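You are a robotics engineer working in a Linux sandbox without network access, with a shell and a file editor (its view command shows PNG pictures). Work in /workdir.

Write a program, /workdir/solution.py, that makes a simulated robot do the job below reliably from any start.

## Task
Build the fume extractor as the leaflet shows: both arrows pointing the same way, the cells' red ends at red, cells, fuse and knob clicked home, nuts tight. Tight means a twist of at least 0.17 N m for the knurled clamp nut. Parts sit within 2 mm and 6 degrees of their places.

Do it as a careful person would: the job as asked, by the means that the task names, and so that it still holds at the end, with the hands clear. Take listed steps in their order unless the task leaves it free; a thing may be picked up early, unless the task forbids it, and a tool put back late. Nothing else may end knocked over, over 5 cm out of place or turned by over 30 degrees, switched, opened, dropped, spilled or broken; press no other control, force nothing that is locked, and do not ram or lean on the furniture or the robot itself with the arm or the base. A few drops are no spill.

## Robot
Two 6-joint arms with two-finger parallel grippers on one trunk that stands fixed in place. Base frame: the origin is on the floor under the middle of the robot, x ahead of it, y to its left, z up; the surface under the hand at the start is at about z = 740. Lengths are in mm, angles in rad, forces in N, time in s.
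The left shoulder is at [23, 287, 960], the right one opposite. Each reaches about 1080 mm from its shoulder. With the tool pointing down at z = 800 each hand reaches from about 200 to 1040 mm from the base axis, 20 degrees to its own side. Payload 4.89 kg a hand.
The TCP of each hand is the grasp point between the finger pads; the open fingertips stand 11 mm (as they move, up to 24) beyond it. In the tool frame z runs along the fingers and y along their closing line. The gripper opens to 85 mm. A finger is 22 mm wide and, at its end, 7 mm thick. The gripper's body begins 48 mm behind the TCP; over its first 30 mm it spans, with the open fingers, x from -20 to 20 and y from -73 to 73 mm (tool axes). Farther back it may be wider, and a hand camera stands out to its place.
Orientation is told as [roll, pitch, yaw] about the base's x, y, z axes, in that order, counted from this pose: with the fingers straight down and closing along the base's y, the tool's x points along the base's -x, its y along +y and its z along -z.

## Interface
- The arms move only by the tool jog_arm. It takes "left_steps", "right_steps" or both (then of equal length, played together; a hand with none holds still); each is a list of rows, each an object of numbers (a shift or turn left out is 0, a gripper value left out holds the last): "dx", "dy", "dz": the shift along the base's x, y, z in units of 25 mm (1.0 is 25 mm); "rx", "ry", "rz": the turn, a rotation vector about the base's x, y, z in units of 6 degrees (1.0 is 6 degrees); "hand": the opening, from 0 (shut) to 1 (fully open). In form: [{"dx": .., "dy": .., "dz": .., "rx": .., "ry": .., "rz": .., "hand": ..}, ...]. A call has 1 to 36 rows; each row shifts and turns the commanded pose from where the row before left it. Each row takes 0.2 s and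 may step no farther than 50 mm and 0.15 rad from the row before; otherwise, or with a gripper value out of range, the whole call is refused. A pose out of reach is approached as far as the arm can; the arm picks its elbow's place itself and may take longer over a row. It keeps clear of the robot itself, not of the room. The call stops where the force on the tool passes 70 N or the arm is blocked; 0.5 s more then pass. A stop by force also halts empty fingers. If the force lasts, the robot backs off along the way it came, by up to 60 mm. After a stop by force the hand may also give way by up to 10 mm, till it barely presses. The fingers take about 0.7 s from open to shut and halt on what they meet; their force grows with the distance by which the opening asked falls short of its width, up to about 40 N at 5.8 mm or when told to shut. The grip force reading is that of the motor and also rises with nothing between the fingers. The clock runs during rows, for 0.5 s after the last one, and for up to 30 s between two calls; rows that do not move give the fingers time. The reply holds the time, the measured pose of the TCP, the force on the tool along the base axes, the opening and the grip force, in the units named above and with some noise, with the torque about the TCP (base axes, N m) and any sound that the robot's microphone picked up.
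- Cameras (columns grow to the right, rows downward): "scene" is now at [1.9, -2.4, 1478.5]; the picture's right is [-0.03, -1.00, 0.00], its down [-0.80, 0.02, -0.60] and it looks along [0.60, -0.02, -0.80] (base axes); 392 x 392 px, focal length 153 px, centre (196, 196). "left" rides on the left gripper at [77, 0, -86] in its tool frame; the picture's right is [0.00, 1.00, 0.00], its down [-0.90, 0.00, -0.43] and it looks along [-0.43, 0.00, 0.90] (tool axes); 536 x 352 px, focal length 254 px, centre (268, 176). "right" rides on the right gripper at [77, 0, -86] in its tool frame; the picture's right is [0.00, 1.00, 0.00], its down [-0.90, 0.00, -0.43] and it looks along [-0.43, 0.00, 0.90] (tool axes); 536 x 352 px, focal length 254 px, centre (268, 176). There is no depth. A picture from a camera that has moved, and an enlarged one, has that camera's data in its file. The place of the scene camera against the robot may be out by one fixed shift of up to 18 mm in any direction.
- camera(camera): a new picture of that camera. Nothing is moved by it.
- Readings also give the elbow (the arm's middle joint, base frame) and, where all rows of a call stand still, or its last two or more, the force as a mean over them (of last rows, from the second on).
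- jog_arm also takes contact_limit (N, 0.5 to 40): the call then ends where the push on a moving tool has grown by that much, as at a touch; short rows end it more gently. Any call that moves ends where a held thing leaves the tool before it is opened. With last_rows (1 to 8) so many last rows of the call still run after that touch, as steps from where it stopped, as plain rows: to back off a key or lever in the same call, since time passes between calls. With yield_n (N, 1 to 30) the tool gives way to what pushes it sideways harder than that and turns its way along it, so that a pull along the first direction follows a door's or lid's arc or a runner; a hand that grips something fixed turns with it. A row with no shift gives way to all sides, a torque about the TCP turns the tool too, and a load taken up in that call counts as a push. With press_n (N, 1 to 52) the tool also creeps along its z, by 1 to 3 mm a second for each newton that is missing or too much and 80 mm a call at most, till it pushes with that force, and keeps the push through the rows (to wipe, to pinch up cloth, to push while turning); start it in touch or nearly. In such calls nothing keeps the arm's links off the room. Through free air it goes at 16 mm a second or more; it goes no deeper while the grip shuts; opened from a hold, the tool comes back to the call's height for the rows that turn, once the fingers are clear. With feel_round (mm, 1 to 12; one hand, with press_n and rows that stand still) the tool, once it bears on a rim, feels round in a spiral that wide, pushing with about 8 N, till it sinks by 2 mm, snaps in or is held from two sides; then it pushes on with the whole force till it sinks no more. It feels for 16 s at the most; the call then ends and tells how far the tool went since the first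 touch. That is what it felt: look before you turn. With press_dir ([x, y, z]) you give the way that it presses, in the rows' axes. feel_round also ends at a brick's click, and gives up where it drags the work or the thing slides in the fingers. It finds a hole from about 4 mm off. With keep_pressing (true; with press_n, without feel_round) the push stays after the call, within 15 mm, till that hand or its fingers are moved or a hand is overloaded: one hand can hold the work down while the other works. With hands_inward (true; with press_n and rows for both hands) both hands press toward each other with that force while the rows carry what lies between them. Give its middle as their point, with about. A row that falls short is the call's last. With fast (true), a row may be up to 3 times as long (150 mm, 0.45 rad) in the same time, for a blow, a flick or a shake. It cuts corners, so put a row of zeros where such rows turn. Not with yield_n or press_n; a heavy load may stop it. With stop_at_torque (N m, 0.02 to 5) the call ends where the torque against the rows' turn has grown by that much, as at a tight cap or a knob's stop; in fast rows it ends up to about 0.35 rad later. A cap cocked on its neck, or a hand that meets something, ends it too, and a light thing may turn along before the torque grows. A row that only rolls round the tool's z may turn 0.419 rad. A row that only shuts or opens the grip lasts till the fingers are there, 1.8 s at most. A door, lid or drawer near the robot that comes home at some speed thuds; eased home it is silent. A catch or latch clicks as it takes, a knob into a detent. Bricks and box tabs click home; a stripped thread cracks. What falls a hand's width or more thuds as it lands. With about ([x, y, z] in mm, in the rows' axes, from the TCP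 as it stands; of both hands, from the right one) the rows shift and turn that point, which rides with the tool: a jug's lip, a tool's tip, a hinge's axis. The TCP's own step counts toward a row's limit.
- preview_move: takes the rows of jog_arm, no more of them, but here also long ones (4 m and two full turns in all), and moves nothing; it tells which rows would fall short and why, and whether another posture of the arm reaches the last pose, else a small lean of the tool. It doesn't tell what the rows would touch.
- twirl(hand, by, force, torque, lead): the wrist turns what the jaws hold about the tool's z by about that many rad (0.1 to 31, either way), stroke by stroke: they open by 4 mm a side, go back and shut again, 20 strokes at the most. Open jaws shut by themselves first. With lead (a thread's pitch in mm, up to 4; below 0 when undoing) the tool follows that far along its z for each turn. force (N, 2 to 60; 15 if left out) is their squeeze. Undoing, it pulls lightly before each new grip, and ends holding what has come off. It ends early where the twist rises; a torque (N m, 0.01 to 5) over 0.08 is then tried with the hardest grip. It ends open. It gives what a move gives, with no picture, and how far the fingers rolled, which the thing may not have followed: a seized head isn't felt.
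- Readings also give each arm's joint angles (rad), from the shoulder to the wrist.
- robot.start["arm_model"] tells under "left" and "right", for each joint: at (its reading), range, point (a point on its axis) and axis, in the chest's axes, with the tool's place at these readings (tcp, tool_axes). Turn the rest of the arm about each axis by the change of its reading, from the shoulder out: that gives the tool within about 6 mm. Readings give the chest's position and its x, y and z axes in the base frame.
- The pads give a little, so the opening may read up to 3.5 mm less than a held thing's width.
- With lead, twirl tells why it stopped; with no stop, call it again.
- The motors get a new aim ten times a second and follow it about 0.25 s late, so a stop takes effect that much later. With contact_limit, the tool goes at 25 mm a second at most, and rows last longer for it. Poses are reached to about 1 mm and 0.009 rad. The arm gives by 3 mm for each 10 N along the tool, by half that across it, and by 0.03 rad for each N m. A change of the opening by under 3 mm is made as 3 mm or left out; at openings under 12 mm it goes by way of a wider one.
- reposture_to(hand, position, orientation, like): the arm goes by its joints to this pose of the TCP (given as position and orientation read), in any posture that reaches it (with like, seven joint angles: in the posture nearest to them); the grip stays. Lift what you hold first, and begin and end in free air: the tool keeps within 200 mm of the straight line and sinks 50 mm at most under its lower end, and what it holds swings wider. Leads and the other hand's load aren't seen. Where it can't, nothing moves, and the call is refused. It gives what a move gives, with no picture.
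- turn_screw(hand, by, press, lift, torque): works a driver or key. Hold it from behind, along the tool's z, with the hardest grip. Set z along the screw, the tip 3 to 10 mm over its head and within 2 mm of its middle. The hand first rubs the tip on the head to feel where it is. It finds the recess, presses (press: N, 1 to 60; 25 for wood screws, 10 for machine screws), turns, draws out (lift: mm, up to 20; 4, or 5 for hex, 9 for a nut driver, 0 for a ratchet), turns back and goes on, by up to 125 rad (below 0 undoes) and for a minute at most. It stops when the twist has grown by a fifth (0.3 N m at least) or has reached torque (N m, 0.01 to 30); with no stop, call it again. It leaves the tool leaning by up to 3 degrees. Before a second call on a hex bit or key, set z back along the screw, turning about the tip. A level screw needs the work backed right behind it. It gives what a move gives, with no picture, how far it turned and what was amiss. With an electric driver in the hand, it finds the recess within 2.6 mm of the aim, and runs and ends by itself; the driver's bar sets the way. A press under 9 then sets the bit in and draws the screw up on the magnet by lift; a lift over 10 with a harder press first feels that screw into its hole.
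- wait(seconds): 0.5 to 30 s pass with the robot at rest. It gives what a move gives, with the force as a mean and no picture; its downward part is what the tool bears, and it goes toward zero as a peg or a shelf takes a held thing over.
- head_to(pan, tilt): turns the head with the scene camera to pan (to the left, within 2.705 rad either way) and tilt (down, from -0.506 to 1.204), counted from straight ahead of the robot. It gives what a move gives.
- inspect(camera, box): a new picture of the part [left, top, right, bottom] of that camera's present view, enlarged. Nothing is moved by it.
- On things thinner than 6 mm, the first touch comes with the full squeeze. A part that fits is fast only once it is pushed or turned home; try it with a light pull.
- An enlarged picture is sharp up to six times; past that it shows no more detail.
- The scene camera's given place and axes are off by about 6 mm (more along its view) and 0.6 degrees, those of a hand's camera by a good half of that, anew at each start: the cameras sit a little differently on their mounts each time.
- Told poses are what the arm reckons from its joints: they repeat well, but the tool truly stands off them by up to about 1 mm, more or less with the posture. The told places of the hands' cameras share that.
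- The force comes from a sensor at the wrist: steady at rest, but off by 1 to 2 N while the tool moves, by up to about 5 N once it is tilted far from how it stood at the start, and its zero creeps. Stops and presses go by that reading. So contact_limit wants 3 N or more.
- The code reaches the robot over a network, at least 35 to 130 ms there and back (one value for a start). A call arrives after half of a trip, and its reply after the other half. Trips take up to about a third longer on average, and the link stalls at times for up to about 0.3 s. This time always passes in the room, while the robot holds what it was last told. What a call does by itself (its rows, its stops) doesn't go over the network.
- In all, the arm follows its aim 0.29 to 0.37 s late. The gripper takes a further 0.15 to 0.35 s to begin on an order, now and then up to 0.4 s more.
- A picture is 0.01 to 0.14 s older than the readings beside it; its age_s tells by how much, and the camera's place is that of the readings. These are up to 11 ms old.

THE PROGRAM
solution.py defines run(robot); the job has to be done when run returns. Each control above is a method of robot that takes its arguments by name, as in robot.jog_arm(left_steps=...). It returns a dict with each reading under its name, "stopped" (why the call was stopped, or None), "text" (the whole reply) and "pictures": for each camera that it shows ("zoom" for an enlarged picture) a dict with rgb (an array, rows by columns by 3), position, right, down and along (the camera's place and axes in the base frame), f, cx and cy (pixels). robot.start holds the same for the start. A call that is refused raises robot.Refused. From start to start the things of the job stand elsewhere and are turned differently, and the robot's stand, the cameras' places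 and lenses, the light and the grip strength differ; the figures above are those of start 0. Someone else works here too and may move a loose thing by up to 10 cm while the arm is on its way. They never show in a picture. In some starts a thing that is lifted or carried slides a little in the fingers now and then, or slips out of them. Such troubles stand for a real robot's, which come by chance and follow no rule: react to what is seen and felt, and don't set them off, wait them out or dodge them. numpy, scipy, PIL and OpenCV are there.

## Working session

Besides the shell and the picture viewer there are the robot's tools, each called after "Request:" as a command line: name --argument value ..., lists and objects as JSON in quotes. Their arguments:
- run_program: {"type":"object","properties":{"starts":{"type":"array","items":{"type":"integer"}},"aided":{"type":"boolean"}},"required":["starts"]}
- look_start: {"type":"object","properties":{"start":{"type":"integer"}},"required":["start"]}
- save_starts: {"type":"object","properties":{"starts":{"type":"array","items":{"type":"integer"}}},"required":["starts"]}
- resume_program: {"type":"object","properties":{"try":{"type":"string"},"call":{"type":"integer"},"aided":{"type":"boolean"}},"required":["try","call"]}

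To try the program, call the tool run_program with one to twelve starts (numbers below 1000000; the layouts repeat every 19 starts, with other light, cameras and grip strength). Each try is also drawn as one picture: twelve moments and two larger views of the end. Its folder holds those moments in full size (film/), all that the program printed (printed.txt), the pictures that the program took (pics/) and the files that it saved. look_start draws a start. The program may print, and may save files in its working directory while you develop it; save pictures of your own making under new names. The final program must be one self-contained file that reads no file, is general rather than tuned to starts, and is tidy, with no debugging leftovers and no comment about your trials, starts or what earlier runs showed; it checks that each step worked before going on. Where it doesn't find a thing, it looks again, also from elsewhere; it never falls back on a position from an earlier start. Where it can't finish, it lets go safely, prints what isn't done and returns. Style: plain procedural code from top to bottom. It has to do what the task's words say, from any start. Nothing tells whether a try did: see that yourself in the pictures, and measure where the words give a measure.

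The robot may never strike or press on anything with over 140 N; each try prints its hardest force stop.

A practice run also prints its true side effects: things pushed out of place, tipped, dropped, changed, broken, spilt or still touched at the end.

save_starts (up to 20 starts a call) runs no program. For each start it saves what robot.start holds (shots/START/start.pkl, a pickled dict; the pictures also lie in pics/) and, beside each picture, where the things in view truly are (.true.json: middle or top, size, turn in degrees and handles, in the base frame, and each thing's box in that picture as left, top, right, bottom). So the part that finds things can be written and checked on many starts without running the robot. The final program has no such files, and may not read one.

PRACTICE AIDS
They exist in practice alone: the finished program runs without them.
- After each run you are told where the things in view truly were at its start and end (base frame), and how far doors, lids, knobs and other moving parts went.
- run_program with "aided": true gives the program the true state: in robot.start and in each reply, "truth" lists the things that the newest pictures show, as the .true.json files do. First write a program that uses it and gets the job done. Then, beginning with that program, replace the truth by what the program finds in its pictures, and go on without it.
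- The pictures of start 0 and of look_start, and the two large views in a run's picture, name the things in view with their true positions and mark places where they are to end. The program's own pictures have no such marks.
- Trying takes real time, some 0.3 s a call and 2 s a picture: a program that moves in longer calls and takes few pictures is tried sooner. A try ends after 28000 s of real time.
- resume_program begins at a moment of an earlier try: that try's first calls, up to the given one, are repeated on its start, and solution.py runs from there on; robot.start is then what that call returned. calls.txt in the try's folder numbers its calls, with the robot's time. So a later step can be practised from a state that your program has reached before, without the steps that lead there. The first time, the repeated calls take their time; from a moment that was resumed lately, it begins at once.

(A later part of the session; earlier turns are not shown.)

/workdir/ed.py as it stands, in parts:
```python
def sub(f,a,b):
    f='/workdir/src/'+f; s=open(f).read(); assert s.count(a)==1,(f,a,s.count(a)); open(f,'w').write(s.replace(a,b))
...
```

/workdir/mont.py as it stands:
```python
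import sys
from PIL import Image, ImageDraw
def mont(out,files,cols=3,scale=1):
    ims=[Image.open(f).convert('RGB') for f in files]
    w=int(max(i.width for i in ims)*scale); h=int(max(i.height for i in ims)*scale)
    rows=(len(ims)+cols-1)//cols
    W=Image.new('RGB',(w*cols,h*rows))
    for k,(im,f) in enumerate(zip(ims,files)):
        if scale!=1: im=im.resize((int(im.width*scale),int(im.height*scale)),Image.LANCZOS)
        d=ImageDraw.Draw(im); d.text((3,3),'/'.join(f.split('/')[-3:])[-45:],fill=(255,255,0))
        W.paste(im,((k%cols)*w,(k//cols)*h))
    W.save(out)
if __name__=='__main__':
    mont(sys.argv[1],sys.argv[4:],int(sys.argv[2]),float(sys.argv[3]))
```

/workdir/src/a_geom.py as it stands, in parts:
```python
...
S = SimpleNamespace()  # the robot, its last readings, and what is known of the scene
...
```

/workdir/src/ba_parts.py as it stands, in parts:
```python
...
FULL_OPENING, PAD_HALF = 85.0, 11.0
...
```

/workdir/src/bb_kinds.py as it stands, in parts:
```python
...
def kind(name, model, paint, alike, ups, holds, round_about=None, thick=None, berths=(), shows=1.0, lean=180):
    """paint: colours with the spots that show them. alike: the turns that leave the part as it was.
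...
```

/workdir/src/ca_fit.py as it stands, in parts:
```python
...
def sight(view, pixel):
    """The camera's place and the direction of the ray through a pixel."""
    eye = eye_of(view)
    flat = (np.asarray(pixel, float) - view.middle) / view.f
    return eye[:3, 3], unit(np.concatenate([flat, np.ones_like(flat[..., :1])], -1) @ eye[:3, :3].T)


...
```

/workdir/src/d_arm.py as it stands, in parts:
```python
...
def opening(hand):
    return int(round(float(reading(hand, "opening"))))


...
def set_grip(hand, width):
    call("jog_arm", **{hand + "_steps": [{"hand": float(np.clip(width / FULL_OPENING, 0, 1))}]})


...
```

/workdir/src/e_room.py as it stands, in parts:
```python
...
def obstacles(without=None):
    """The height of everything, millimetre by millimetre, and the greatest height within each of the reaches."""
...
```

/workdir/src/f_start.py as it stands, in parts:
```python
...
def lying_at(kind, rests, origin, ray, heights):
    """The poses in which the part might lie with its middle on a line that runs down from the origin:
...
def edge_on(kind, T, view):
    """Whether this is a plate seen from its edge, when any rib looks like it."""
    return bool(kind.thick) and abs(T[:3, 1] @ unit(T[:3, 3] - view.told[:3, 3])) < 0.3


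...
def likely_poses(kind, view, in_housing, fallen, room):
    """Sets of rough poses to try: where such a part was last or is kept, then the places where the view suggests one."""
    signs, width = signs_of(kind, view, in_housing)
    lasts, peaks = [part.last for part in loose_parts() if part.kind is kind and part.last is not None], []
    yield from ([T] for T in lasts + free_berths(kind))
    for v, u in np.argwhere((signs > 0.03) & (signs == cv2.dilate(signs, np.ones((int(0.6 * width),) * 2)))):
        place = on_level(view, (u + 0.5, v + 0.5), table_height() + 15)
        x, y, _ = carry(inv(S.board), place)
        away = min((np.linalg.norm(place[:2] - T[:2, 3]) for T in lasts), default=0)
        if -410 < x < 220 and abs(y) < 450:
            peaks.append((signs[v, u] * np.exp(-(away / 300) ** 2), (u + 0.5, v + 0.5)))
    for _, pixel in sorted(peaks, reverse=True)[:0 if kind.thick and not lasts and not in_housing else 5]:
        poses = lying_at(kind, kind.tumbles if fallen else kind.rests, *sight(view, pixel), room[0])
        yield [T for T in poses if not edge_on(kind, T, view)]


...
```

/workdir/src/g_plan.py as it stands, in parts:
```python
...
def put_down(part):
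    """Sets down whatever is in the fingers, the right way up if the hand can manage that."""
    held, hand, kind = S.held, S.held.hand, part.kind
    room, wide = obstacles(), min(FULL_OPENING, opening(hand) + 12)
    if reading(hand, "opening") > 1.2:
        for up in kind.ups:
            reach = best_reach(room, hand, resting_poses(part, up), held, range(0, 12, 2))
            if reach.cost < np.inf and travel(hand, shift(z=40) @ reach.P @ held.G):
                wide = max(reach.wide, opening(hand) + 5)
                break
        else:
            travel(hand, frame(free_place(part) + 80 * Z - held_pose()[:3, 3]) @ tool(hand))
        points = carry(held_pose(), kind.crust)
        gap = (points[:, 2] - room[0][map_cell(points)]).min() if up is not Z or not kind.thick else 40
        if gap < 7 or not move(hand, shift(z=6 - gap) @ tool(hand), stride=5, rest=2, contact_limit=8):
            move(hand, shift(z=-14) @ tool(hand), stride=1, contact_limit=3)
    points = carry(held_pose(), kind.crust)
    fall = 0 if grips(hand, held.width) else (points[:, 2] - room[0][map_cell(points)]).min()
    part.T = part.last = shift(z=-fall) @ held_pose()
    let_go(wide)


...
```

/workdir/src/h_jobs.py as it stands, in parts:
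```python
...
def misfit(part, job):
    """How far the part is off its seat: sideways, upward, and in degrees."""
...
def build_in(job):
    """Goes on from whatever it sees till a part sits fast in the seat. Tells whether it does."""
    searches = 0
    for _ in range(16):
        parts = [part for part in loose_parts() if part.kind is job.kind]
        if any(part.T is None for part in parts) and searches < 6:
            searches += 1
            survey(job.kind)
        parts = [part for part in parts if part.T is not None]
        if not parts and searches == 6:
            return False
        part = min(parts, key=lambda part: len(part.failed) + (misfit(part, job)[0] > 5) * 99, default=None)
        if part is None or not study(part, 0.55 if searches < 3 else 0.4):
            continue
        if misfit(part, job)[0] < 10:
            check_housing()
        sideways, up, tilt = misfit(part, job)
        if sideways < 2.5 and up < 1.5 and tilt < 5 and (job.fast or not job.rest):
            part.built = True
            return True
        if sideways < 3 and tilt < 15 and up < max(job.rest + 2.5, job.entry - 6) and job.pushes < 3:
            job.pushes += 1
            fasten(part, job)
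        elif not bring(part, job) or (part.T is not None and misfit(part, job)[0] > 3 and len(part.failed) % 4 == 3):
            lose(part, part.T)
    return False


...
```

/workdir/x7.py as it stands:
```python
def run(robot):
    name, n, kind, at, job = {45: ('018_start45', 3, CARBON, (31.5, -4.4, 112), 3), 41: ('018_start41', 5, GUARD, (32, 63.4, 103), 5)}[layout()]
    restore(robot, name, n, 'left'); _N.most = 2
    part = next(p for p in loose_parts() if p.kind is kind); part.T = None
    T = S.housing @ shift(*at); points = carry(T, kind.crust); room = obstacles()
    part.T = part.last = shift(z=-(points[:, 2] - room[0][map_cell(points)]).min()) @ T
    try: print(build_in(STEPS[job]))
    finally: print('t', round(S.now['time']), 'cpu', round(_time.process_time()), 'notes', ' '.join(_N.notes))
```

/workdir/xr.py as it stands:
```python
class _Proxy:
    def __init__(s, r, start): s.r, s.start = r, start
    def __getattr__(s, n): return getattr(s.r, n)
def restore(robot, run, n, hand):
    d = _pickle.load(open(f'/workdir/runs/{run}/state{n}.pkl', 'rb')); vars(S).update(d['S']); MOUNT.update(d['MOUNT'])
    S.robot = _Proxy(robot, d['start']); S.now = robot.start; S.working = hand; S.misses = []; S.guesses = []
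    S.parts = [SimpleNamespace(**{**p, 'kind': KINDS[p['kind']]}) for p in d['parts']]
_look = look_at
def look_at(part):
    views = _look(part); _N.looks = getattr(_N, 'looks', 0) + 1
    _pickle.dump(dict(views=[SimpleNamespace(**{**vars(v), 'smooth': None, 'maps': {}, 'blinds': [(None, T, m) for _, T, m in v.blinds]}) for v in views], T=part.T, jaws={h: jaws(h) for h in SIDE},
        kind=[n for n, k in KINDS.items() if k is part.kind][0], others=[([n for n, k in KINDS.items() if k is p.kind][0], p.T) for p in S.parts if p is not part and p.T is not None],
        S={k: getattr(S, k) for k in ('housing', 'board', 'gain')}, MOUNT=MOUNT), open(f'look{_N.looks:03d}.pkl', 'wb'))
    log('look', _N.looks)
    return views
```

```bash
cd /workdir && cat lg.sh; grep -n "=======" runs/018_start41/log.txt | head -20; awk '/c4[89][0-9]\]|c5[01][0-9]\]/' runs/018_start41/log.txt | cut -c1-260 | head -80
```

```text
#!/bin/bash
# lg.sh run from to  [all]
if [ -z "$4" ]; then F='jog_arm|housing|seek|settle'; else F='housing (left|right)|seek'; fi
awk "/$2/{p=1} p{print} p&&/$3/{exit}" runs/$1/log.txt | grep -v -E "$F" | sed -e 's/stopped in row/STOP row/; s/: the force on the tool changed by as much as was asked//; s/ M=\[[^]]*\]//; s/ (left hand)//; s/ (right hand)//; s/contact_limit/cl/; s/, .press_dir.: \[0, 0, -1\]//' | cut -c1-${W:-190}
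23:[  46.7 c28] ======= fan
174:[ 250.9 c149] ======= done fan True [ 0.57 -0.66  0.47]
175:[ 250.9 c149] ======= dust filter
307:[ 406.4 c246] ======= done dust filter True [ 0.89 -0.38  0.92]
308:[ 406.4 c246] ======= pleated filter
368:[ 467.8 c284] ======= done pleated filter True [ 0.3  -0.36  1.41]
369:[ 467.8 c284] ======= carbon filter
428:[ 528.4 c321] ======= done carbon filter True [ 1.77 -1.01  2.63]
429:[ 528.4 c321] ======= outlet guard
503:[ 596.1 c369] ======= done outlet guard True [ 0.44 -1.17  0.2 ]
504:[ 596.1 c369] ======= inlet guard
1202:[1787.4 c970] ======= done inlet guard False []
1203:[1787.4 c970] ======= inner cell
1302:[1921.8 c1043] ======= done inner cell True [ 0.54 -0.3   1.33]
1303:[1921.8 c1043] ======= outer cell
1705:[2522.7 c1363] ======= done outer cell True [0.45 0.22 0.63]
1706:[2522.7 c1363] ======= fuse
1813:[2627.3 c1431] ======= done fuse True [0.44 0.07 0.58]
1814:[2627.3 c1431] ======= knob
1898:[2732.8 c1490] ======= done knob True [ 0.43 -0.76  0.11]
[ 804.5 c480] seek wire guard w 0.05 sup 0.19 col 0.27 n 438 at [-32.13  79.97  53.97] up [-0.02  0.    1.  ] 
[ 804.5 c481] seek wire guard w 0.31 sup 0.31 col 1.00 n 277 at [-79.9 159.3  30. ] up [-0.02  0.03  1.  ] o181_s_wire_guard.jpg
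[ 804.5 c482] seek wire guard w 0.28 sup 0.28 col 1.00 n 321 at [ 65.92 159.64  30.  ] up [ 0.02 -0.    1.  ] 
[ 804.5 c483] seek wire guard w 0.78 sup 0.78 col 1.00 n 428 at [-37.3  141.04  15.21] up [ 0.    1.   -0.02] o182_s_wire_guard.jpg
[ 804.5 c483] << survey None
[ 804.5 c483] >> study wire guard
[ 812.4 c484]    jog_arm 12  l p=[-66.  142.3 119.9] o=[  0.1 -15.   -0.4] F=[0.1, -0.7, 2.4] M=[0.12, 0.08, 0.02] w=84.8 g=0.1 
[ 816.3 c486]    jog_arm 14  l p=[-35.4 170.5 119.3] o=[ -0.1 -15.  -89.8] F=[-0.1, -0.5, 2.6] M=[0.15, -0.04, -0.07] w=84.8 g=0.1 
[ 816.3 c487] settle wire guard w 0.83 sup 0.83 col 1.00 n 792 moved [ 1.28  0.6  -0.13 -1.47  0.32 -0.05] o183_wire_guard.jpg
[ 816.3 c487] recognise wire guard 2 w 0.83 sup 0.83 col 1.00 n 792 at [-37.69 142.26  15.81] up [0. 1. 0.] 1.5s o184_r_wire_guard.jpg
[ 816.3 c487] recognise wire guard 2 w 0.83 sup 0.83 col 1.00 n 792 at [-37.69 142.26  15.81] up [0. 1. 0.] 5.4s o185_r_wire_guard.jpg
[ 816.3 c487] << study True
[ 816.3 c487] plan wire guard 0.4s cost 90.1 left hold 5/6 take 13.0 short 0 wide 72
[ 816.3 c487] >> take wire guard
[ 825.3 c488]    jog_arm 16  l p=[-83.3 132.5  83.6] o=[  0.  -50.2  12.8] F=[-2.4, -0.7, 4.1] M=[-0.02, 0.22, 0.1] w=72.0 g=0.0 
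[ 828.0 c489]    jog_arm 10 {'contact_limit': 10} l p=[-83.5 132.   47.2] o=[  0.1 -50.2  12.6] F=[-2.6, -0.8, 4.3] M=[-0.01, 0.23, 0.1] w=72.0 g=0.1 
[ 828.0 c490] settle wire guard w 0.82 sup 0.82 col 1.00 n 309 moved [ 0.09 -0.22  0.15 -0.06 -0.1   0.11] o186_wire_guard.jpg
[ 829.2 c491]    jog_arm 1  l p=[-79.  133.   43.2] o=[  0.1 -50.1  12.6] F=[-2.1, -1.2, 3.8] M=[0.03, 0.21, 0.16] w=72.0 g=0.2 
[ 831.6 c492]    jog_arm 8 {'contact_limit': 8} l p=[-66.5 135.5  35.1] o=[  0.1 -50.2  12.6] F=[-2.6, -0.8, 4.4] M=[-0.02, 0.22, 0.09] w=72.0 g=0.1 
[ 835.4 c493]    jog_arm 15 {'contact_limit': 3} l p=[-66.6 135.2  29.3] o=[ -0.4 -50.1  12.9] F=[-1.5, -1.1, 6.9] M=[0.11, 0.27, 0.13] w=72.0 g=0.6 
[ 836.5 c494]    jog_arm 2  l p=[-68.  135.6  30.1] o=[ -0.6 -50.1  12.9] F=[0.9, -1.4, 4.7] M=[0.08, 0.2, 0.07] w=71.5 g=0.1 
[ 838.5 c495]    jog_arm 1  l p=[-68.9 134.9  30.2] o=[ -0.2 -50.2  13.1] F=[-2.1, -0.9, 4.5] M=[-0.01, 0.29, 0.09] w=60.0 g=24.7 
[ 840.1 c496]    jog_arm 4  l p=[-68.9 135.   52.3] o=[ -0.2 -50.2  13. ] F=[-2.7, -1.8, 3.4] M=[0.11, 0.14, 0.2] w=60.0 g=24.8 
[ 840.1 c496] << take True
[ 840.1 c496] >> put_in wire guard
[ 842.0 c497]    jog_arm 4  l p=[-68.6 134.9 157.2] o=[ -0.2 -50.2  13.1] F=[-1.7, -0.9, 3.6] M=[0.0, 0.24, 0.13] w=60.0 g=24.6 
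[ 846.1 c498]    jog_arm 17  l p=[ 31.9  79.  157.3] o=[ 0.  40.  90.6] F=[0.0, 0.4, 4.3] M=[0.39, 0.03, -0.14] w=60.0 g=24.0 
[ 847.5 c499]    jog_arm 3  l p=[ 31.8  78.9 143.2] o=[ 0.  40.  90.1] F=[0.5, 0.6, 5.2] M=[0.45, 0.08, -0.18] w=60.0 g=24.7 
[ 847.5 c500] housing left 0.43 [ 0.03 -0.04  0.01  0.    0.    0.01]
[ 847.5 c502] housing right 0.61 [ 0.7  -1.02  0.43  0.01  0.15 -0.25]
[ 847.5 c502] settle wire guard w 0.60 sup 0.60 col 1.00 n 688 moved [-0.29 -0.27 -0.06  0.14  0.1  -0.29] o187_wire_guard.jpg
[ 847.5 c502] settle wire guard w 0.64 sup 0.64 col 1.00 n 698 moved [-0.69 -0.27 -0.07  0.14 -0.54 -0.33] o188_wire_guard.jpg
[ 847.5 c502] hold True change in tool [ 0.25  0.91  0.25  0.21 -0.14  0.6 ]
[ 847.5 c502] >> line_up 
[ 850.1 c503]    jog_arm 2  l p=[ 33.2  79.2 135. ] o=[ 1.2 40.3 91.3] F=[0.0, 0.3, 5.1] M=[0.46, 0.01, -0.14] w=49.2 g=0.1 stopped in row 2 (left hand): the held thing left the tool
[ 850.1 c503] << line_up False
[ 850.1 c503] << put_in False
[ 850.1 c503] >> put_down wire guard
[ 851.3 c504]    jog_arm 1  l p=[ 32.9  79.3 161. ] o=[ 1.2 40.3 91.3] F=[0.3, 0.6, 4.8] M=[0.39, 0.04, -0.18] w=0.0 g=17.7 
[ 854.8 c505]    jog_arm 13  l p=[-62.8 158.6 161.4] o=[ 1.  40.1  0.8] F=[0.6, 1.2, 1.9] M=[-0.12, -0.06, 0.09] w=0.0 g=18.0 
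[ 856.2 c506]    jog_arm 3  l p=[-63.  159.4 101.5] o=[ 1.1 40.3  0.7] F=[0.7, 1.0, 2.3] M=[-0.09, -0.12, 0.08] w=0.0 g=17.8 
[ 858.7 c507]    jog_arm 9 {'contact_limit': 8} l p=[-63.1 159.3  68.1] o=[ 1.1 40.2  0.7] F=[1.1, 1.4, 2.6] M=[-0.15, -0.1, 0.13] w=0.0 g=17.4 
[ 862.3 c508]    jog_arm 14 {'contact_limit': 3} l p=[-63.3 159.4  53.5] o=[ 1.1 40.2  0.7] F=[0.7, 1.6, 2.2] M=[-0.15, -0.12, 0.12] w=0.0 g=18.2 
[ 864.0 c509]    jog_arm 1  l p=[-63.3 159.4  53.5] o=[ 1.1 40.2  0.7] F=[0.8, 1.3, 2.5] M=[-0.12, -0.14, 0.09] w=72.5 g=0.1 
[ 865.2 c510]    jog_arm 2  l p=[-53.8 159.1  64. ] o=[ 1.1 40.2  0.7] F=[0.4, 1.7, 1.6] M=[-0.16, -0.09, 0.12] w=72.5 g=0.1 
[ 865.2 c510] << put_down None
[ 865.2 c510] >> survey wire guard
[ 869.3 c511]    jog_arm 16  l p=[-161.1  399.8  403.2] o=[ -0.6 -35.2 -67.4] F=[-0.5, -0.1, 4.5] M=[0.37, 0.07, -0.07] w=85.2 g=0.1 
[ 872.0 c512]    jog_arm 9  r p=[   4.6 -184.4  274.2] o=[ 0.1  9.9 69.8] F=[-0.6, 0.1, -0.7] M=[-0.02, -0.09, 0.04] w=85.2 g=0.0 
[ 872.0 c514] seek cell w 0.79 sup 0.88 col 0.90 n 161 at [ -76.67 -160.28   12.85] up [ 0.27 -0.02  0.96] o189_s_cell.jpg
[ 872.0 c515] seek cell w 0.76 sup 0.88 col 0.87 n 167 at [ -36.69 -160.33   13.21] up [-0.02 -0.03  1.  ] o190_s_cell.jpg
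[ 872.0 c516] seek cover w 0.89 sup 0.73 col 1.00 n 409 at [  58.36 -210.56   16.87] up [0.04 0.19 0.98] o191_s_cover.jpg
[ 872.0 c517] seek knob w 0.68 sup 0.73 col 0.93 n 198 at [-201.45  -46.77   -1.37] up [ 0.08 -0.1   0.99] o192_s_knob.jpg
[ 872.0 c518] seek knob w 0.67 sup 0.75 col 0.88 n 198 at [-201.67  -46.58   -1.8 ] up [ 0.09 -0.06  0.99] o193_s_knob.jpg
[ 872.0 c519] seek fuse w 0.85 sup 0.90 col 0.95 n 242 at [-148.85  -28.59    2.49] up [ 1.    0.02 -0.03] o194_s_fuse.jpg
```

```bash
cd /workdir && awk '/c(19[5-9]|20[0-9]|21[0-5])\]/' runs/018_start45/log.txt | cut -c1-260 | head -60; cat ed.py
```

```text
[ 297.6 c195]    jog_arm 14  l p=[-153.3  158.7  134.4] o=[  0.  -15.    0.3] F=[-0.3, -0.7, 0.4] M=[0.1, -0.03, 0.02] w=18.7 g=0.1 
[ 301.5 c197]    jog_arm 14  l p=[-124.5  187.9  133.5] o=[  0.  -15.  -90.1] F=[0.6, -0.4, -0.5] M=[0.03, 0.09, -0.02] w=18.7 g=0.0 
[ 301.5 c198] settle carbon filter w 0.88 sup 0.89 col 0.99 n 454 moved [ 0.51  0.32  0.34 -0.11  0.12  0.38] o064_carbon_filter.jpg
[ 301.5 c198] recognise carbon filter 2 w 0.88 sup 0.89 col 0.99 n 454 at [-124.38  159.97   30.34] up [ 0. -0.  1.] 0.7s o065_r_carbon_filter.jpg
[ 301.5 c198] recognise carbon filter 2 w 0.88 sup 0.89 col 0.99 n 454 at [-124.38  159.97   30.34] up [ 0. -0.  1.] 9.3s o066_r_carbon_filter.jpg
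[ 301.5 c198] << study True
[ 301.5 c198] plan carbon filter 1.7s cost 33.6 left hold 0/6 take 3.0 short 0 wide 22
[ 301.5 c198] >> take carbon filter
[ 309.2 c199]    jog_arm 2  l p=[-123.7  159.2  123.7] o=[  0.2   0.2 -90. ] F=[0.0, 0.3, 0.1] M=[-0.05, 0.03, 0.0] w=21.6 g=0.2 
[ 311.9 c200]    jog_arm 10 {'contact_limit': 10} l p=[-124.6  159.    88.2] o=[  0.2   0.2 -89.5] F=[0.2, 0.3, 0.3] M=[-0.04, 0.04, 0.0] w=21.6 g=0.1 
[ 311.9 c201] settle carbon filter w 0.94 sup 0.94 col 1.00 n 167 moved [ 0.41 -0.11 -0.06 -0.2  -0.02 -0.15] o067_carbon_filter.jpg
[ 313.0 c202]    jog_arm 1  l p=[-124.7  159.2   82.5] o=[  0.1   0.2 -90. ] F=[0.5, 0.3, 0.2] M=[-0.03, 0.09, 0.01] w=21.6 g=0.1 
[ 315.2 c203]    jog_arm 7 {'contact_limit': 6} l p=[-124.8  159.1   67.5] o=[  0.2   0.2 -90. ] F=[0.4, 0.4, 0.3] M=[-0.06, 0.08, 0.0] w=21.6 g=0.1 
[ 316.7 c204]    jog_arm 1  l p=[-124.8  159.2   67.6] o=[  0.3  -0.3 -90. ] F=[0.2, 0.3, 0.4] M=[-0.06, 0.03, 0.0] w=10.1 g=45.2 
[ 318.2 c205]    jog_arm 4  l p=[-125.1  159.2   89.8] o=[  0.2  -0.3 -90. ] F=[0.2, 0.2, -0.5] M=[-0.02, 0.04, -0.01] w=10.1 g=45.1 
[ 318.2 c205] << take True
[ 318.2 c205] >> put_in carbon filter
[ 319.7 c206]    jog_arm 2  l p=[-125.   159.2  149.7] o=[  0.2  -0.3 -90. ] F=[0.0, 0.3, -0.4] M=[-0.04, 0.02, -0.02] w=10.1 g=44.8 
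[ 323.1 c207]    jog_arm 13  l p=[ 31.2  -4.2 149.8] o=[-0.1 -0.2 -0.2] F=[0.3, 0.3, 0.3] M=[-0.06, 0.05, 0.0] w=25.6 g=0.0 
[ 324.6 c208]    jog_arm 1  l p=[ 31.5  -4.2 149.4] o=[-0.1 -0.1 -0.2] F=[-0.2, 0.2, 0.3] M=[-0.03, 0.0, -0.01] w=0.0 g=36.0 
[ 324.6 c208] DROPPED carbon filter
[ 324.6 c208] << put_in False
[ 324.6 c208] >> put_down carbon filter
[ 326.1 c209]    jog_arm 1  l p=[ 31.5  -4.2 149.4] o=[-0.1 -0.1 -0.2] F=[-0.2, 0.4, 0.3] M=[-0.04, 0.0, 0.0] w=11.9 g=0.1 
[ 327.4 c210]    jog_arm 3  l p=[ 31.8  -4.1 164.1] o=[-0.1 -0.2 -0.2] F=[0.5, 0.6, -0.5] M=[-0.07, 0.08, -0.01] w=11.9 g=0.0 
[ 327.4 c210] << put_down None
[ 327.4 c210] >> survey carbon filter
[ 331.1 c211]    jog_arm 14  l p=[-162.3  397.8  401.3] o=[  0.3 -35.1 -68.1] F=[0.2, -1.9, -0.9] M=[0.18, 0.01, 0.07] w=85.3 g=0.1 
[ 333.7 c212]    jog_arm 9  r p=[   5.4 -183.9  273.6] o=[ 0.  10.1 69.9] F=[0.0, 0.4, 0.3] M=[-0.07, -0.04, 0.02] w=85.3 g=0.0 
[ 333.7 c214] seek cell w 0.78 sup 0.88 col 0.89 n 159 at [ -77.36 -159.6    10.57] up [ 0.24 -0.01  0.97] o068_s_cell.jpg
[ 333.7 c215] seek cell w 0.74 sup 0.87 col 0.85 n 161 at [ -37.01 -159.79   11.4 ] up [ 0.28 -0.02  0.96] o069_s_cell.jpg
def sub(f,a,b):
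    f='/workdir/src/'+f; s=open(f).read(); assert s.count(a)==1,(f,a,s.count(a)); open(f,'w').write(s.replace(a,b))
def between(f,a,b,new):
    f='/workdir/src/'+f; s=open(f).read(); i=s.index(a); j=s.index(b,i) if b else len(s); open(f,'w').write(s[:i]+new+s[j:])
```

```bash
cd /workdir && cat > /tmp/e1.py <<'EOF'
exec(open('/workdir/ed.py').read())
sub('g_plan.py','''    held, hand, kind = S.held, S.held.hand, part.kind
    room, wide = obstacles(), min(FULL_OPENING, opening(hand) + 12)
''','''    held, hand, kind = S.held, S.held.hand, part.kind
    set_grip(hand, 0)
    room, wide = obstacles(), min(FULL_OPENING, opening(hand) + 12)
''')
sub('f_start.py','''        poses = lying_at(kind, kind.tumbles if fallen else kind.rests, *sight(view, pixel), room[0])
        yield [T for T in poses if not edge_on(kind, T, view)]
''','''        poses = lying_at(kind, kind.tumbles if fallen else kind.rests, *sight(view, pixel), room[0])
        yield [T for T in poses if not edge_on(kind, T, view)] or poses
''')
sub('h_jobs.py','''key=lambda part: len(part.failed) + (misfit(part, job)[0] > 5) * 99, default=None)''','''key=lambda part: misfit(part, job)[0] + 15 * len(part.failed), default=None)''')
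sub('h_jobs.py','''if sideways < 2.5 and up < 1.5''','''if sideways < 5 and up < 1.5''')
sub('h_jobs.py','''if sideways < 3 and tilt < 15''','''if sideways < 5 and tilt < 15''')
sub('h_jobs.py','''misfit(part, job)[0] > 3 and len''','''misfit(part, job)[0] > 5 and len''')
EOF
python3 /tmp/e1.py && grep -n "class\|def " src/g_plan.py | head -5; python3 build.py xr.py x7.py
```

```text
9:def levelled(kind, T):
16:def variants(kind, T):
20:def best_reach(room, hand, poses, way, shorts):
51:def spare_holds(kind, T):
75:def best_plan(part, poses, goals, shorts, holds):
1843 lines
```

Request:
resume_program --try "018_start45" --call 210

```text
start 45: the program ran to its end; ended at 393 s after 35 calls; force stops 0; side effects: none; picture: runs/019_start45/film.png
truly, at the start (base frame, mm): wire guard middle [593.0, 205.0, 780.0], turned 0.0 degrees; dust filter middle [695.0, 205.0, 780.0], turned 0.0 degrees; pleated filter middle [785.0, 205.0, 780.0], turned 0.0 degrees; carbon filter middle [549.0, 205.0, 780.0], turned 0.0 degrees; fan insert middle [643.0, 205.0, 780.0], turned 0.0 degrees; wire guard middle [739.0, 205.0, 780.0], turned 0.0 degrees; duct cover middle [739.0, -115.0, 771.0], turned 0.0 degrees; lithium cell middle [635.0, -115.0, 763.0], turned -90.0 degrees; knurled clamp nut middle [500.0, -98.0, 748.0], turned 120.0 degrees; lithium cell middle [595.0, -115.0, 763.0], turned -90.0 degrees; knurled clamp nut middle [501.0, -176.0, 748.0], turned -64.0 degrees; flat fuse middle [467.0, 135.0, 742.0], turned 17.0 degrees; speed control knob middle [536.0, -35.0, 758.0], turned 6.0 degrees; yellow towel middle [661.0, 431.0, 762.0], its own corners [[713.0, 542.0, 747.0], [617.0, 530.0, 741.0], [600.0, 473.0, 749.0], [739.0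, 339.0, 741.0]], 20% lying open; extractor housing middle [673.0, 45.0, 787.0], turned -90.0 degrees; extractor kit board middle [671.0, 45.0, 752.0], turned -90.0 degrees
truly, at the end (base frame, mm): wire guard middle [593.0, 205.0, 780.0], turned 0.0 degrees; dust filter middle [705.0, 90.0, 785.0], turned 89.0 degrees; pleated filter middle [705.0, 66.0, 785.0], turned 90.0 degrees; carbon filter middle [705.0, 40.0, 785.0], turned 90.0 degrees; fan insert middle [705.0, 9.0, 785.0], turned -90.0 degrees; wire guard middle [739.0, 205.0, 780.0], turned 0.0 degrees; duct cover middle [739.0, -115.0, 771.0], turned 0.0 degrees; lithium cell middle [635.0, -115.0, 763.0], turned -90.0 degrees; knurled clamp nut middle [500.0, -98.0, 748.0], turned 120.0 degrees; lithium cell middle [595.0, -115.0, 763.0], turned -90.0 degrees; knurled clamp nut middle [501.0, -176.0, 748.0], turned -64.0 degrees; flat fuse middle [467.0, 135.0, 742.0], turned 17.0 degrees; speed control knob middle [536.0, -35.0, 758.0], turned 6.0 degrees; extractor housing middle [673.0, 45.0, 787.0], turned -90.0 degrees; extractor kit board middle [671.0, 45.0, 752.0], turned -90.0 degrees; extractor leaflet middle [941.0, 13.0, 873.0], turned -89.0 degrees
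True
t 389 cpu 26 notes
```

```bash
cd /workdir && W=190 ./lg.sh 019_start45 '=======' 'done' | head -60; ls runs/019_start45 | head -40
```

```text
[ 327.4 c0] ======= carbon filter
[ 327.4 c0] >> study carbon filter
[ 334.5 c5] look 1
[ 334.5 c5] recognise carbon filter 2 w 0.15 sup 0.27 col 0.55 n 629 at [ 33.76 -14.02  89.8 ] up [-0.21  0.18  0.96] 0.5s o002_r_carbon_filter.jpg
[ 334.5 c5] recognise carbon filter 2 w 0.13 sup 0.21 col 0.61 n 698 at [ 33.45 -10.36  77.22] up [-0.28  0.91 -0.32] 2.8s o003_r_carbon_filter.jpg
[ 334.5 c5] recognise carbon filter 2 w 0.83 sup 0.83 col 1.00 n 758 at [ 34.13 -10.67  77.89] up [ 0.72 -0.36 -0.59] 11.8s o004_r_carbon_filter.jpg
[ 334.5 c5] << study True
[ 334.5 c6] plan carbon filter 0.6s cost 43.6 left hold 0/6 take 13.1 short 0 wide 22
[ 334.5 c6] >> take carbon filter
[ 363.1 c13] << take True
[ 363.1 c13] >> put_in carbon filter
[ 368.2 c19] hold True change in tool [ 0.32  0.17 -0.08 -0.71 -0.38 -0.27]
[ 368.2 c19] >> line_up 
[ 371.8 c24] hold True change in tool [ 0.04  0.05 -0.02  0.12 -0.12 -0.  ]
[ 371.8 c24] << line_up True
[ 371.8 c24] >> sink 
[ 380.2 c27] << sink 11.060734993085475
[ 382.7 c29] << put_in True
[ 382.7 c29] >> study carbon filter
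[ 389.3 c34] look 2
[ 389.3 c34] recognise carbon filter 2 w 0.87 sup 0.91 col 0.96 n 273 at [31.48 -4.89 34.9 ] up [-0.01  0.    1.  ] 0.5s o011_r_carbon_filter.jpg
[ 389.3 c34] recognise carbon filter 2 w 0.87 sup 0.91 col 0.96 n 273 at [31.48 -4.88 34.9 ] up [-0.01  0.    1.  ] 3.0s o012_r_carbon_filter.jpg
[ 389.3 c34] << study True
[ 389.3 c35] ======= done carbon filter True [ 0.61 -0.46  0.7 ]
calls.txt
film
film.png
log.txt
look001.pkl
look002.pkl
o001_carbon_filter.jpg
o002_r_carbon_filter.jpg
o003_r_carbon_filter.jpg
o004_r_carbon_filter.jpg
o005_carbon_filter.jpg
o006_carbon_filter.jpg
o007_carbon_filter.jpg
o008_carbon_filter.jpg
o009_carbon_filter.jpg
o010_carbon_filter.jpg
o011_r_carbon_filter.jpg
o012_r_carbon_filter.jpg
pics
printed.txt
solution.py
state4.pkl
```

Request:
resume_program --try "018_start41" --call 510

```text
start 41: the program ran to its end; ended at 965 s after 54 calls; force stops 0; side effects: none; picture: runs/020_start41/film.png
truly, at the start (base frame, mm): wire guard middle [643.0, 155.0, 780.0], turned 0.0 degrees; dust filter middle [745.0, 155.0, 780.0], turned 0.0 degrees; pleated filter middle [835.0, 155.0, 780.0], turned 0.0 degrees; carbon filter middle [599.0, 155.0, 780.0], turned 0.0 degrees; fan insert middle [836.0, 62.0, 780.0], turned -12.0 degrees; wire guard middle [789.0, 155.0, 780.0], turned 0.0 degrees; duct cover middle [781.0, -215.0, 767.0], turned 98.0 degrees; lithium cell middle [685.0, -165.0, 763.0], turned -90.0 degrees; knurled clamp nut middle [599.0, -145.0, 758.0], turned -90.0 degrees; lithium cell middle [645.0, -165.0, 763.0], turned -90.0 degrees; knurled clamp nut middle [507.0, -199.0, 748.0], turned -102.0 degrees; flat fuse middle [573.0, -33.0, 752.0], turned 115.0 degrees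; speed control knob middle [520.0, -51.0, 748.0], turned 112.0 degrees; extractor housing middle [723.0, -5.0, 787.0], turned -90.0 degrees; yellow towel middle [711.0, 381.0, 762.0], its own corners [[763.0, 492.0, 747.0], [667.0, 480.0, 741.0], [650.0, 423.0, 749.0], [789.0, 289.0, 741.0]], 20% lying open; extractor kit board middle [721.0, -5.0, 752.0], turned -90.0 degrees
truly, at the end (base frame, mm): wire guard middle [755.0, -69.0, 785.0], turned 90.0 degrees; dust filter middle [755.0, 40.0, 785.0], turned 90.0 degrees; pleated filter middle [755.0, 16.0, 785.0], turned 90.0 degrees; carbon filter middle [755.0, -10.0, 785.0], turned 90.0 degrees; fan insert middle [755.0, -41.0, 785.0], turned -90.0 degrees; wire guard middle [755.0, 58.0, 785.0], turned -90.0 degrees; duct cover middle [781.0, -215.0, 767.0], turned 98.0 degrees; lithium cell middle [685.0, -165.0, 763.0], turned -90.0 degrees; knurled clamp nut middle [599.0, -145.0, 758.0], turned -90.0 degrees; lithium cell middle [645.0, -165.0, 763.0], turned -90.0 degrees; knurled clamp nut middle [507.0, -199.0, 748.0], turned -102.0 degrees; flat fuse middle [573.0, -33.0, 752.0], turned 115.0 degrees; speed control knob middle [520.0, -51.0, 748.0], turned 112.0 degrees; extractor housing middle [723.0, -5.0, 787.0], turned -90.0 degrees; extractor kit board middle [721.0, -5.0, 752.0], turned -90.0 degrees; extractor leaflet middle [993.0, 34.0, 873.0], turned -90.0 degrees
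True
t 961 cpu 43 notes
```

```bash
cd /workdir && W=190 ./lg.sh 020_start41 '=======' 'done' | head -60; python3 mont.py /tmp/m.jpg 1 0.6 runs/019_start45/o004_r_carbon_filter.jpg runs/020_start41/o004*.jpg
```

```text
[ 865.2 c0] ======= inlet guard
[ 865.2 c0] >> study wire guard
[ 873.4 c5] look 1
[ 873.4 c5] recognise wire guard 2 w 0.46 sup 0.51 col 0.90 n 572 at [32.44 58.87 82.38] up [0.33 0.01 0.94] 0.5s o002_r_wire_guard.jpg
[ 873.4 c5] recognise wire guard 2 w 0.46 sup 0.51 col 0.90 n 573 at [32.5  58.87 82.39] up [0.33 0.01 0.94] 2.6s o003_r_wire_guard.jpg
[ 873.4 c5] recognise wire guard 2 w 0.75 sup 0.76 col 0.99 n 589 at [25.95 60.92 83.76] up [-0.33  0.07 -0.94] 11.8s o004_r_wire_guard.jpg
[ 896.5 c9] look 2
[ 896.5 c9] recognise wire guard 2 w 0.60 sup 0.77 col 0.78 n 574 at [25.96 60.79 83.23] up [-0.33  0.07 -0.94] 0.4s o006_r_wire_guard.jpg
[ 896.5 c9] recognise wire guard 2 w 0.60 sup 0.77 col 0.78 n 574 at [25.96 60.79 83.23] up [-0.33  0.07 -0.94] 2.7s o007_r_wire_guard.jpg
[ 896.5 c9] recognise wire guard 2 w 0.60 sup 0.77 col 0.78 n 574 at [25.96 60.79 83.23] up [-0.33  0.07 -0.94] 11.7s o008_r_wire_guard.jpg
[ 896.5 c9] << study True
[ 896.5 c10] plan wire guard 0.5s cost 33.6 left hold 0/6 take 6.5 short 0 wide 15
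[ 896.5 c10] >> take wire guard
[ 924.6 c17] << take True
[ 924.6 c17] >> put_in wire guard
[ 928.5 c23] hold True change in tool [-0.22  0.06 -0.22  0.08 -0.05 -0.06]
[ 928.5 c23] >> line_up 
[ 932.2 c28] hold True change in tool [ 0.04  0.03 -0.21 -0.05 -0.02  0.02]
[ 935.9 c33] hold True change in tool [ 0.06  0.03  0.04  0.03 -0.15 -0.02]
[ 939.8 c38] hold True change in tool [ 0.01  0.    0.    0.04  0.05 -0.02]
[ 943.6 c43] hold True change in tool [-0.05  0.    0.06  0.02  0.18 -0.09]
[ 943.6 c43] << line_up True
[ 943.6 c43] >> sink 
[ 952.0 c46] << sink 9.382581570031675
[ 954.7 c48] << put_in True
[ 954.7 c48] >> study wire guard
[ 961.4 c53] look 3
[ 961.4 c53] recognise wire guard 2 w 0.71 sup 0.82 col 0.87 n 398 at [32.13 63.15 34.89] up [-0.01 -0.01  1.  ] 0.5s o021_r_wire_guard.jpg
[ 961.4 c53] recognise wire guard 2 w 0.71 sup 0.82 col 0.87 n 399 at [32.13 63.15 34.9 ] up [-0.01 -0.01  1.  ] 2.5s o022_r_wire_guard.jpg
[ 961.4 c53] << study True
[ 961.4 c54] ======= done inlet guard True [ 0.44 -0.24  0.61]
```

View /tmp/m.jpg

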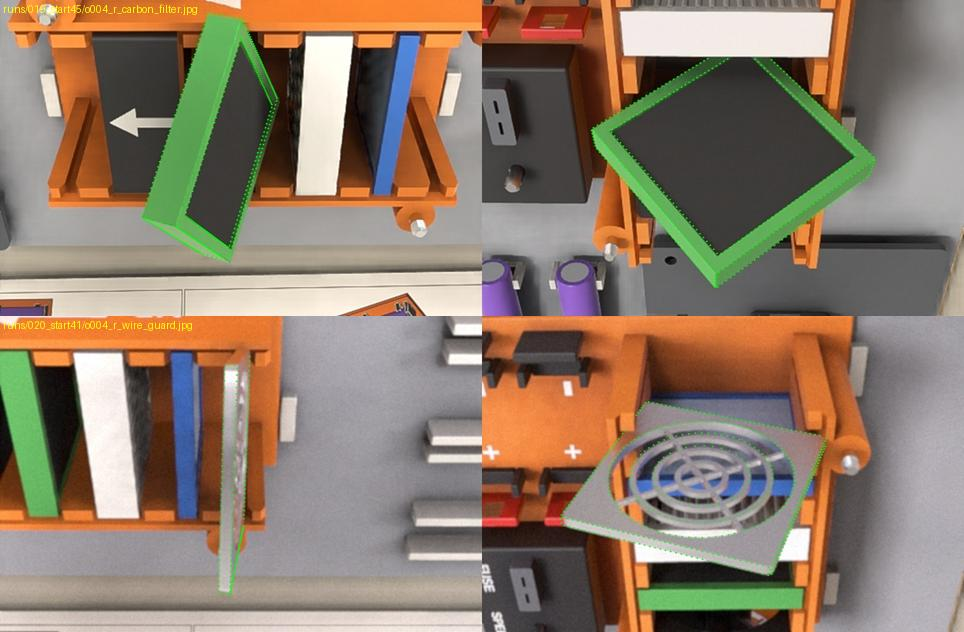

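```bash
cd /workdir && grep -n "=======" runs/018_start45/log.txt | head -30; grep -n -E "DROPPED|>> shove|plan wire guard.*None" runs/018_start45/log.txt | head -20
```

```text
23:[  45.8 c28] ======= fan
124:[ 157.7 c106] ======= done fan True [ 0.14 -0.05  0.17]
125:[ 157.7 c106] ======= dust filter
212:[ 231.6 c161] ======= done dust filter True [ 0.38 -0.03  0.84]
213:[ 231.6 c161] ======= pleated filter
266:[ 288.0 c194] ======= done pleated filter True [ 0.94 -0.02  2.3 ]
267:[ 288.0 c194] ======= carbon filter
668:[ 989.7 c615] ======= done carbon filter False []
669:[ 989.7 c615] ======= outlet guard
919:[1274.0 c805] ======= done outlet guard True [ 0.46 -0.2   0.47]
920:[1274.0 c805] ======= inlet guard
1269:[1658.6 c1025] ======= done inlet guard False []
1270:[1658.6 c1025] ======= inner cell
2060:[2553.3 c1525] ======= done inner cell False []
2061:[2553.3 c1525] ======= outer cell
3237:[3864.1 c2282] ======= done outer cell False []
3238:[3864.1 c2282] ======= fuse
3753:[4528.5 c2632] ======= done fuse False []
3754:[4528.5 c2632] ======= knob
4446:[5364.9 c3167] ======= done knob False []
4447:[5364.9 c3167] ======= cover
5046:[6252.1 c3745] ======= done cover False []
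5047:[6252.1 c3745] ======= near nut
5723:[7179.4 c4272] ======= done near nut False []
5724:[7179.4 c4272] ======= far nut
6423:[8137.1 c4822] ======= done far nut False []
289:[ 324.6 c208] DROPPED carbon filter
692:[1023.1 c630] DROPPED wire guard
759:[1117.3 c692] plan wire guard 0.6s None
761:[1117.3 c692] plan wire guard 0.1s None
762:[1117.3 c692] plan wire guard 0.1s None
763:[1117.3 c692] plan wire guard 0.5s None
764:[1117.3 c692] plan wire guard 0.5s None
765:[1117.3 c692] >> shove wire guard
928:[1286.1 c809] plan wire guard 0.6s None
930:[1286.1 c809] plan wire guard 0.5s None
931:[1286.1 c809] plan wire guard 0.3s None
932:[1286.1 c809] plan wire guard 1.4s None
933:[1286.1 c809] plan wire guard 0.8s None
934:[1286.1 c809] >> shove wire guard
954:[1322.8 c822] plan wire guard 0.2s None
956:[1322.8 c822] plan wire guard 0.2s None
957:[1322.8 c822] plan wire guard 0.2s None
958:[1322.8 c822] plan wire guard 0.5s None
959:[1322.8 c822] plan wire guard 0.6s None
960:[1322.8 c822] >> shove wire guard
```

```bash
cd /workdir && sed -n '686,775p' runs/018_start45/log.txt | grep -v -E "seek" | cut -c1-220 | head -60; sed -n '920,960p' runs/018_start45/log.txt | grep recogn | cut -c1-220
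```

```text
[1016.8 c627]    jog_arm 4  l p=[-80.4 159.6  90.5] o=[  0.1   0.1 -90. ] F=[0.6, 0.0, -0.2] M=[0.04, 0.08, -0.05] w=2.9 g=39.7 
[1016.8 c627] << take True
[1016.8 c627] >> put_in wire guard
[1018.5 c628]    jog_arm 3  l p=[-80.4 159.7 165.5] o=[  0.1   0.1 -90. ] F=[0.6, -0.2, -0.3] M=[0.06, 0.09, -0.05] w=2.9 g=39.5 
[1021.6 c629]    jog_arm 8  l p=[ -5.7  10.8 164.8] o=[  0.    0.1 -30.1] F=[0.4, 0.3, 0.0] M=[-0.01, 0.06, -0.01] w=18.7 g=0.1 
[1023.1 c630]    jog_arm 1  l p=[ -5.7  10.8 164.9] o=[  0.    0.1 -30.1] F=[0.4, 0.2, 0.1] M=[0.0, 0.06, -0.01] w=0.0 g=36.1 
[1023.1 c630] DROPPED wire guard
[1023.1 c630] << put_in False
[1023.1 c630] >> put_down wire guard
[1024.5 c631]    jog_arm 1  l p=[ -5.7  10.8 164.9] o=[  0.    0.1 -30.1] F=[0.5, 0.0, 0.2] M=[0.04, 0.09, -0.01] w=11.9 g=0.1 
[1025.9 c632]    jog_arm 3  l p=[ -5.3  11.  179.9] o=[  0.    0.1 -30.1] F=[0.9, -0.2, -0.2] M=[0.06, 0.12, -0.06] w=11.9 g=0.1 
[1025.9 c632] << put_down None
[1025.9 c632] >> survey wire guard
[1029.3 c633]    jog_arm 13  l p=[-162.9  398.5  401.7] o=[ -0.2 -35.  -67.7] F=[0.9, -2.2, -0.9] M=[0.23, 0.09, -0.02] w=85.3 g=0.1 
[1032.0 c634]    jog_arm 9  r p=[   5.5 -184.3  273.5] o=[-0.1  9.9 69.8] F=[0.1, 0.5, 0.8] M=[-0.08, 0.01, 0.02] w=85.3 g=0.0 
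[1058.2 c654]    jog_arm 11  r p=[-124.2    0.3  274.2] o=[-0.1  9.9  0.2] F=[0.2, 0.2, 0.8] M=[-0.05, 0.01, 0.03] w=85.3 g=0.1 
[1078.1 c669]    jog_arm 14  r p=[-159.8 -400.9  402.7] o=[  0.  -34.9  68. ] F=[-0.4, -0.5, 0.4] M=[0.01, 0.03, -0.01] w=85.3 g=0.1 
[1080.7 c670]    jog_arm 9  l p=[  5.7 184.4 273.4] o=[  0.2  10.1 -70.3] F=[0.7, 0.2, 0.9] M=[-0.03, 0.1, -0.02] w=85.3 g=0.1 
[1099.5 c683]    jog_arm 9  l p=[-162.8  398.8  401.7] o=[  0.1 -35.  -68.1] F=[0.5, -1.9, -0.9] M=[0.19, 0.03, -0.01] w=85.3 g=0.1 
[1103.6 c684]    jog_arm 16  r p=[-203.5 -195.5  274.2] o=[  0.2  10.1 -20. ] F=[0.2, -0.3, 0.7] M=[0.03, 0.02, 0.0] w=85.3 g=0.1 
[1103.6 c688] << survey None
[1103.6 c688] >> study wire guard
[1113.6 c689]    jog_arm 9  r p=[-77.7  18.6 124.5] o=[ -0.1 -15.    0.1] F=[0.5, 0.0, 1.0] M=[-0.03, 0.1, 0.03] w=85.3 g=0.0 
[1117.3 c691]    jog_arm 14  r p=[-49.1  46.1 127. ] o=[  0.  -15.2 -90. ] F=[0.5, 0.4, 1.8] M=[-0.02, 0.05, 0.0] w=85.3 g=0.1 
[1117.3 c692] settle wire guard w 0.27 sup 0.41 col 0.65 n 830 moved [ 1.44 -0.97  0.58 -0.46 -0.17  0.58] o232_wire_guard.jpg
[1117.3 c692] recognise wire guard 2 w 0.83 sup 0.86 col 0.96 n 789 at [-47.45  22.51  17.75] up [-0.    0.92  0.38] 0.5s o233_r_wire_guard.jpg
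[1117.3 c692] recognise wire guard 2 w 0.83 sup 0.86 col 0.96 n 789 at [-47.45  22.51  17.75] up [-0.    0.92  0.38] 4.6s o234_r_wire_guard.jpg
[1117.3 c692] << study True
[1117.3 c692] plan wire guard 0.6s None
[1117.3 c692] >> rearrange wire guard
[1117.3 c692] plan wire guard 0.1s None
[1117.3 c692] plan wire guard 0.1s None
[1117.3 c692] plan wire guard 0.5s None
[1117.3 c692] plan wire guard 0.5s None
[1117.3 c692] >> shove wire guard
[1117.3 c692] << shove False
[1117.3 c692] << rearrange False
[1117.3 c692] >> survey wire guard
[1130.2 c693]    jog_arm 23  r p=[   6.6 -185.1  273.6] o=[-0.1 10.1 69.8] F=[0.5, 0.4, 1.6] M=[-0.05, 0.06, 0.01] w=85.3 g=0.0 
[1286.1 c809] recognise wire guard 2 w 0.81 sup 0.84 col 0.97 n 818 at [-47.9   24.17  17.88] up [-0.    0.93  0.37] 0.7s o282_r_wire_guard.jpg
[1286.1 c809] recognise wire guard 2 w 0.81 sup 0.84 col 0.97 n 817 at [-47.9   24.17  17.88] up [-0.    0.93  0.37] 6.2s o283_r_wire_guard.jpg
[1309.3 c818] recognise wire guard 2 w 0.77 sup 0.83 col 0.92 n 784 at [-42.99  25.13  17.5 ] up [0.   0.93 0.36] 0.6s o285_r_wire_guard.jpg
[1309.3 c818] recognise wire guard 2 w 0.77 sup 0.83 col 0.92 n 784 at [-42.99  25.13  17.5 ] up [0.   0.93 0.36] 6.2s o286_r_wire_guard.jpg
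[1322.8 c822] recognise wire guard 2 w 0.79 sup 0.85 col 0.94 n 782 at [-43.18  25.04  17.46] up [-0.    0.93  0.36] 0.6s o288_r_wire_guard.jpg
[1322.8 c822] recognise wire guard 2 w 0.79 sup 0.85 col 0.94 n 782 at [-43.18  25.04  17.46] up [-0.    0.93  0.36] 5.8s o289_r_wire_guard.jpg
```

View /workdir/runs/018_start45/o234_r_wire_guard.jpg

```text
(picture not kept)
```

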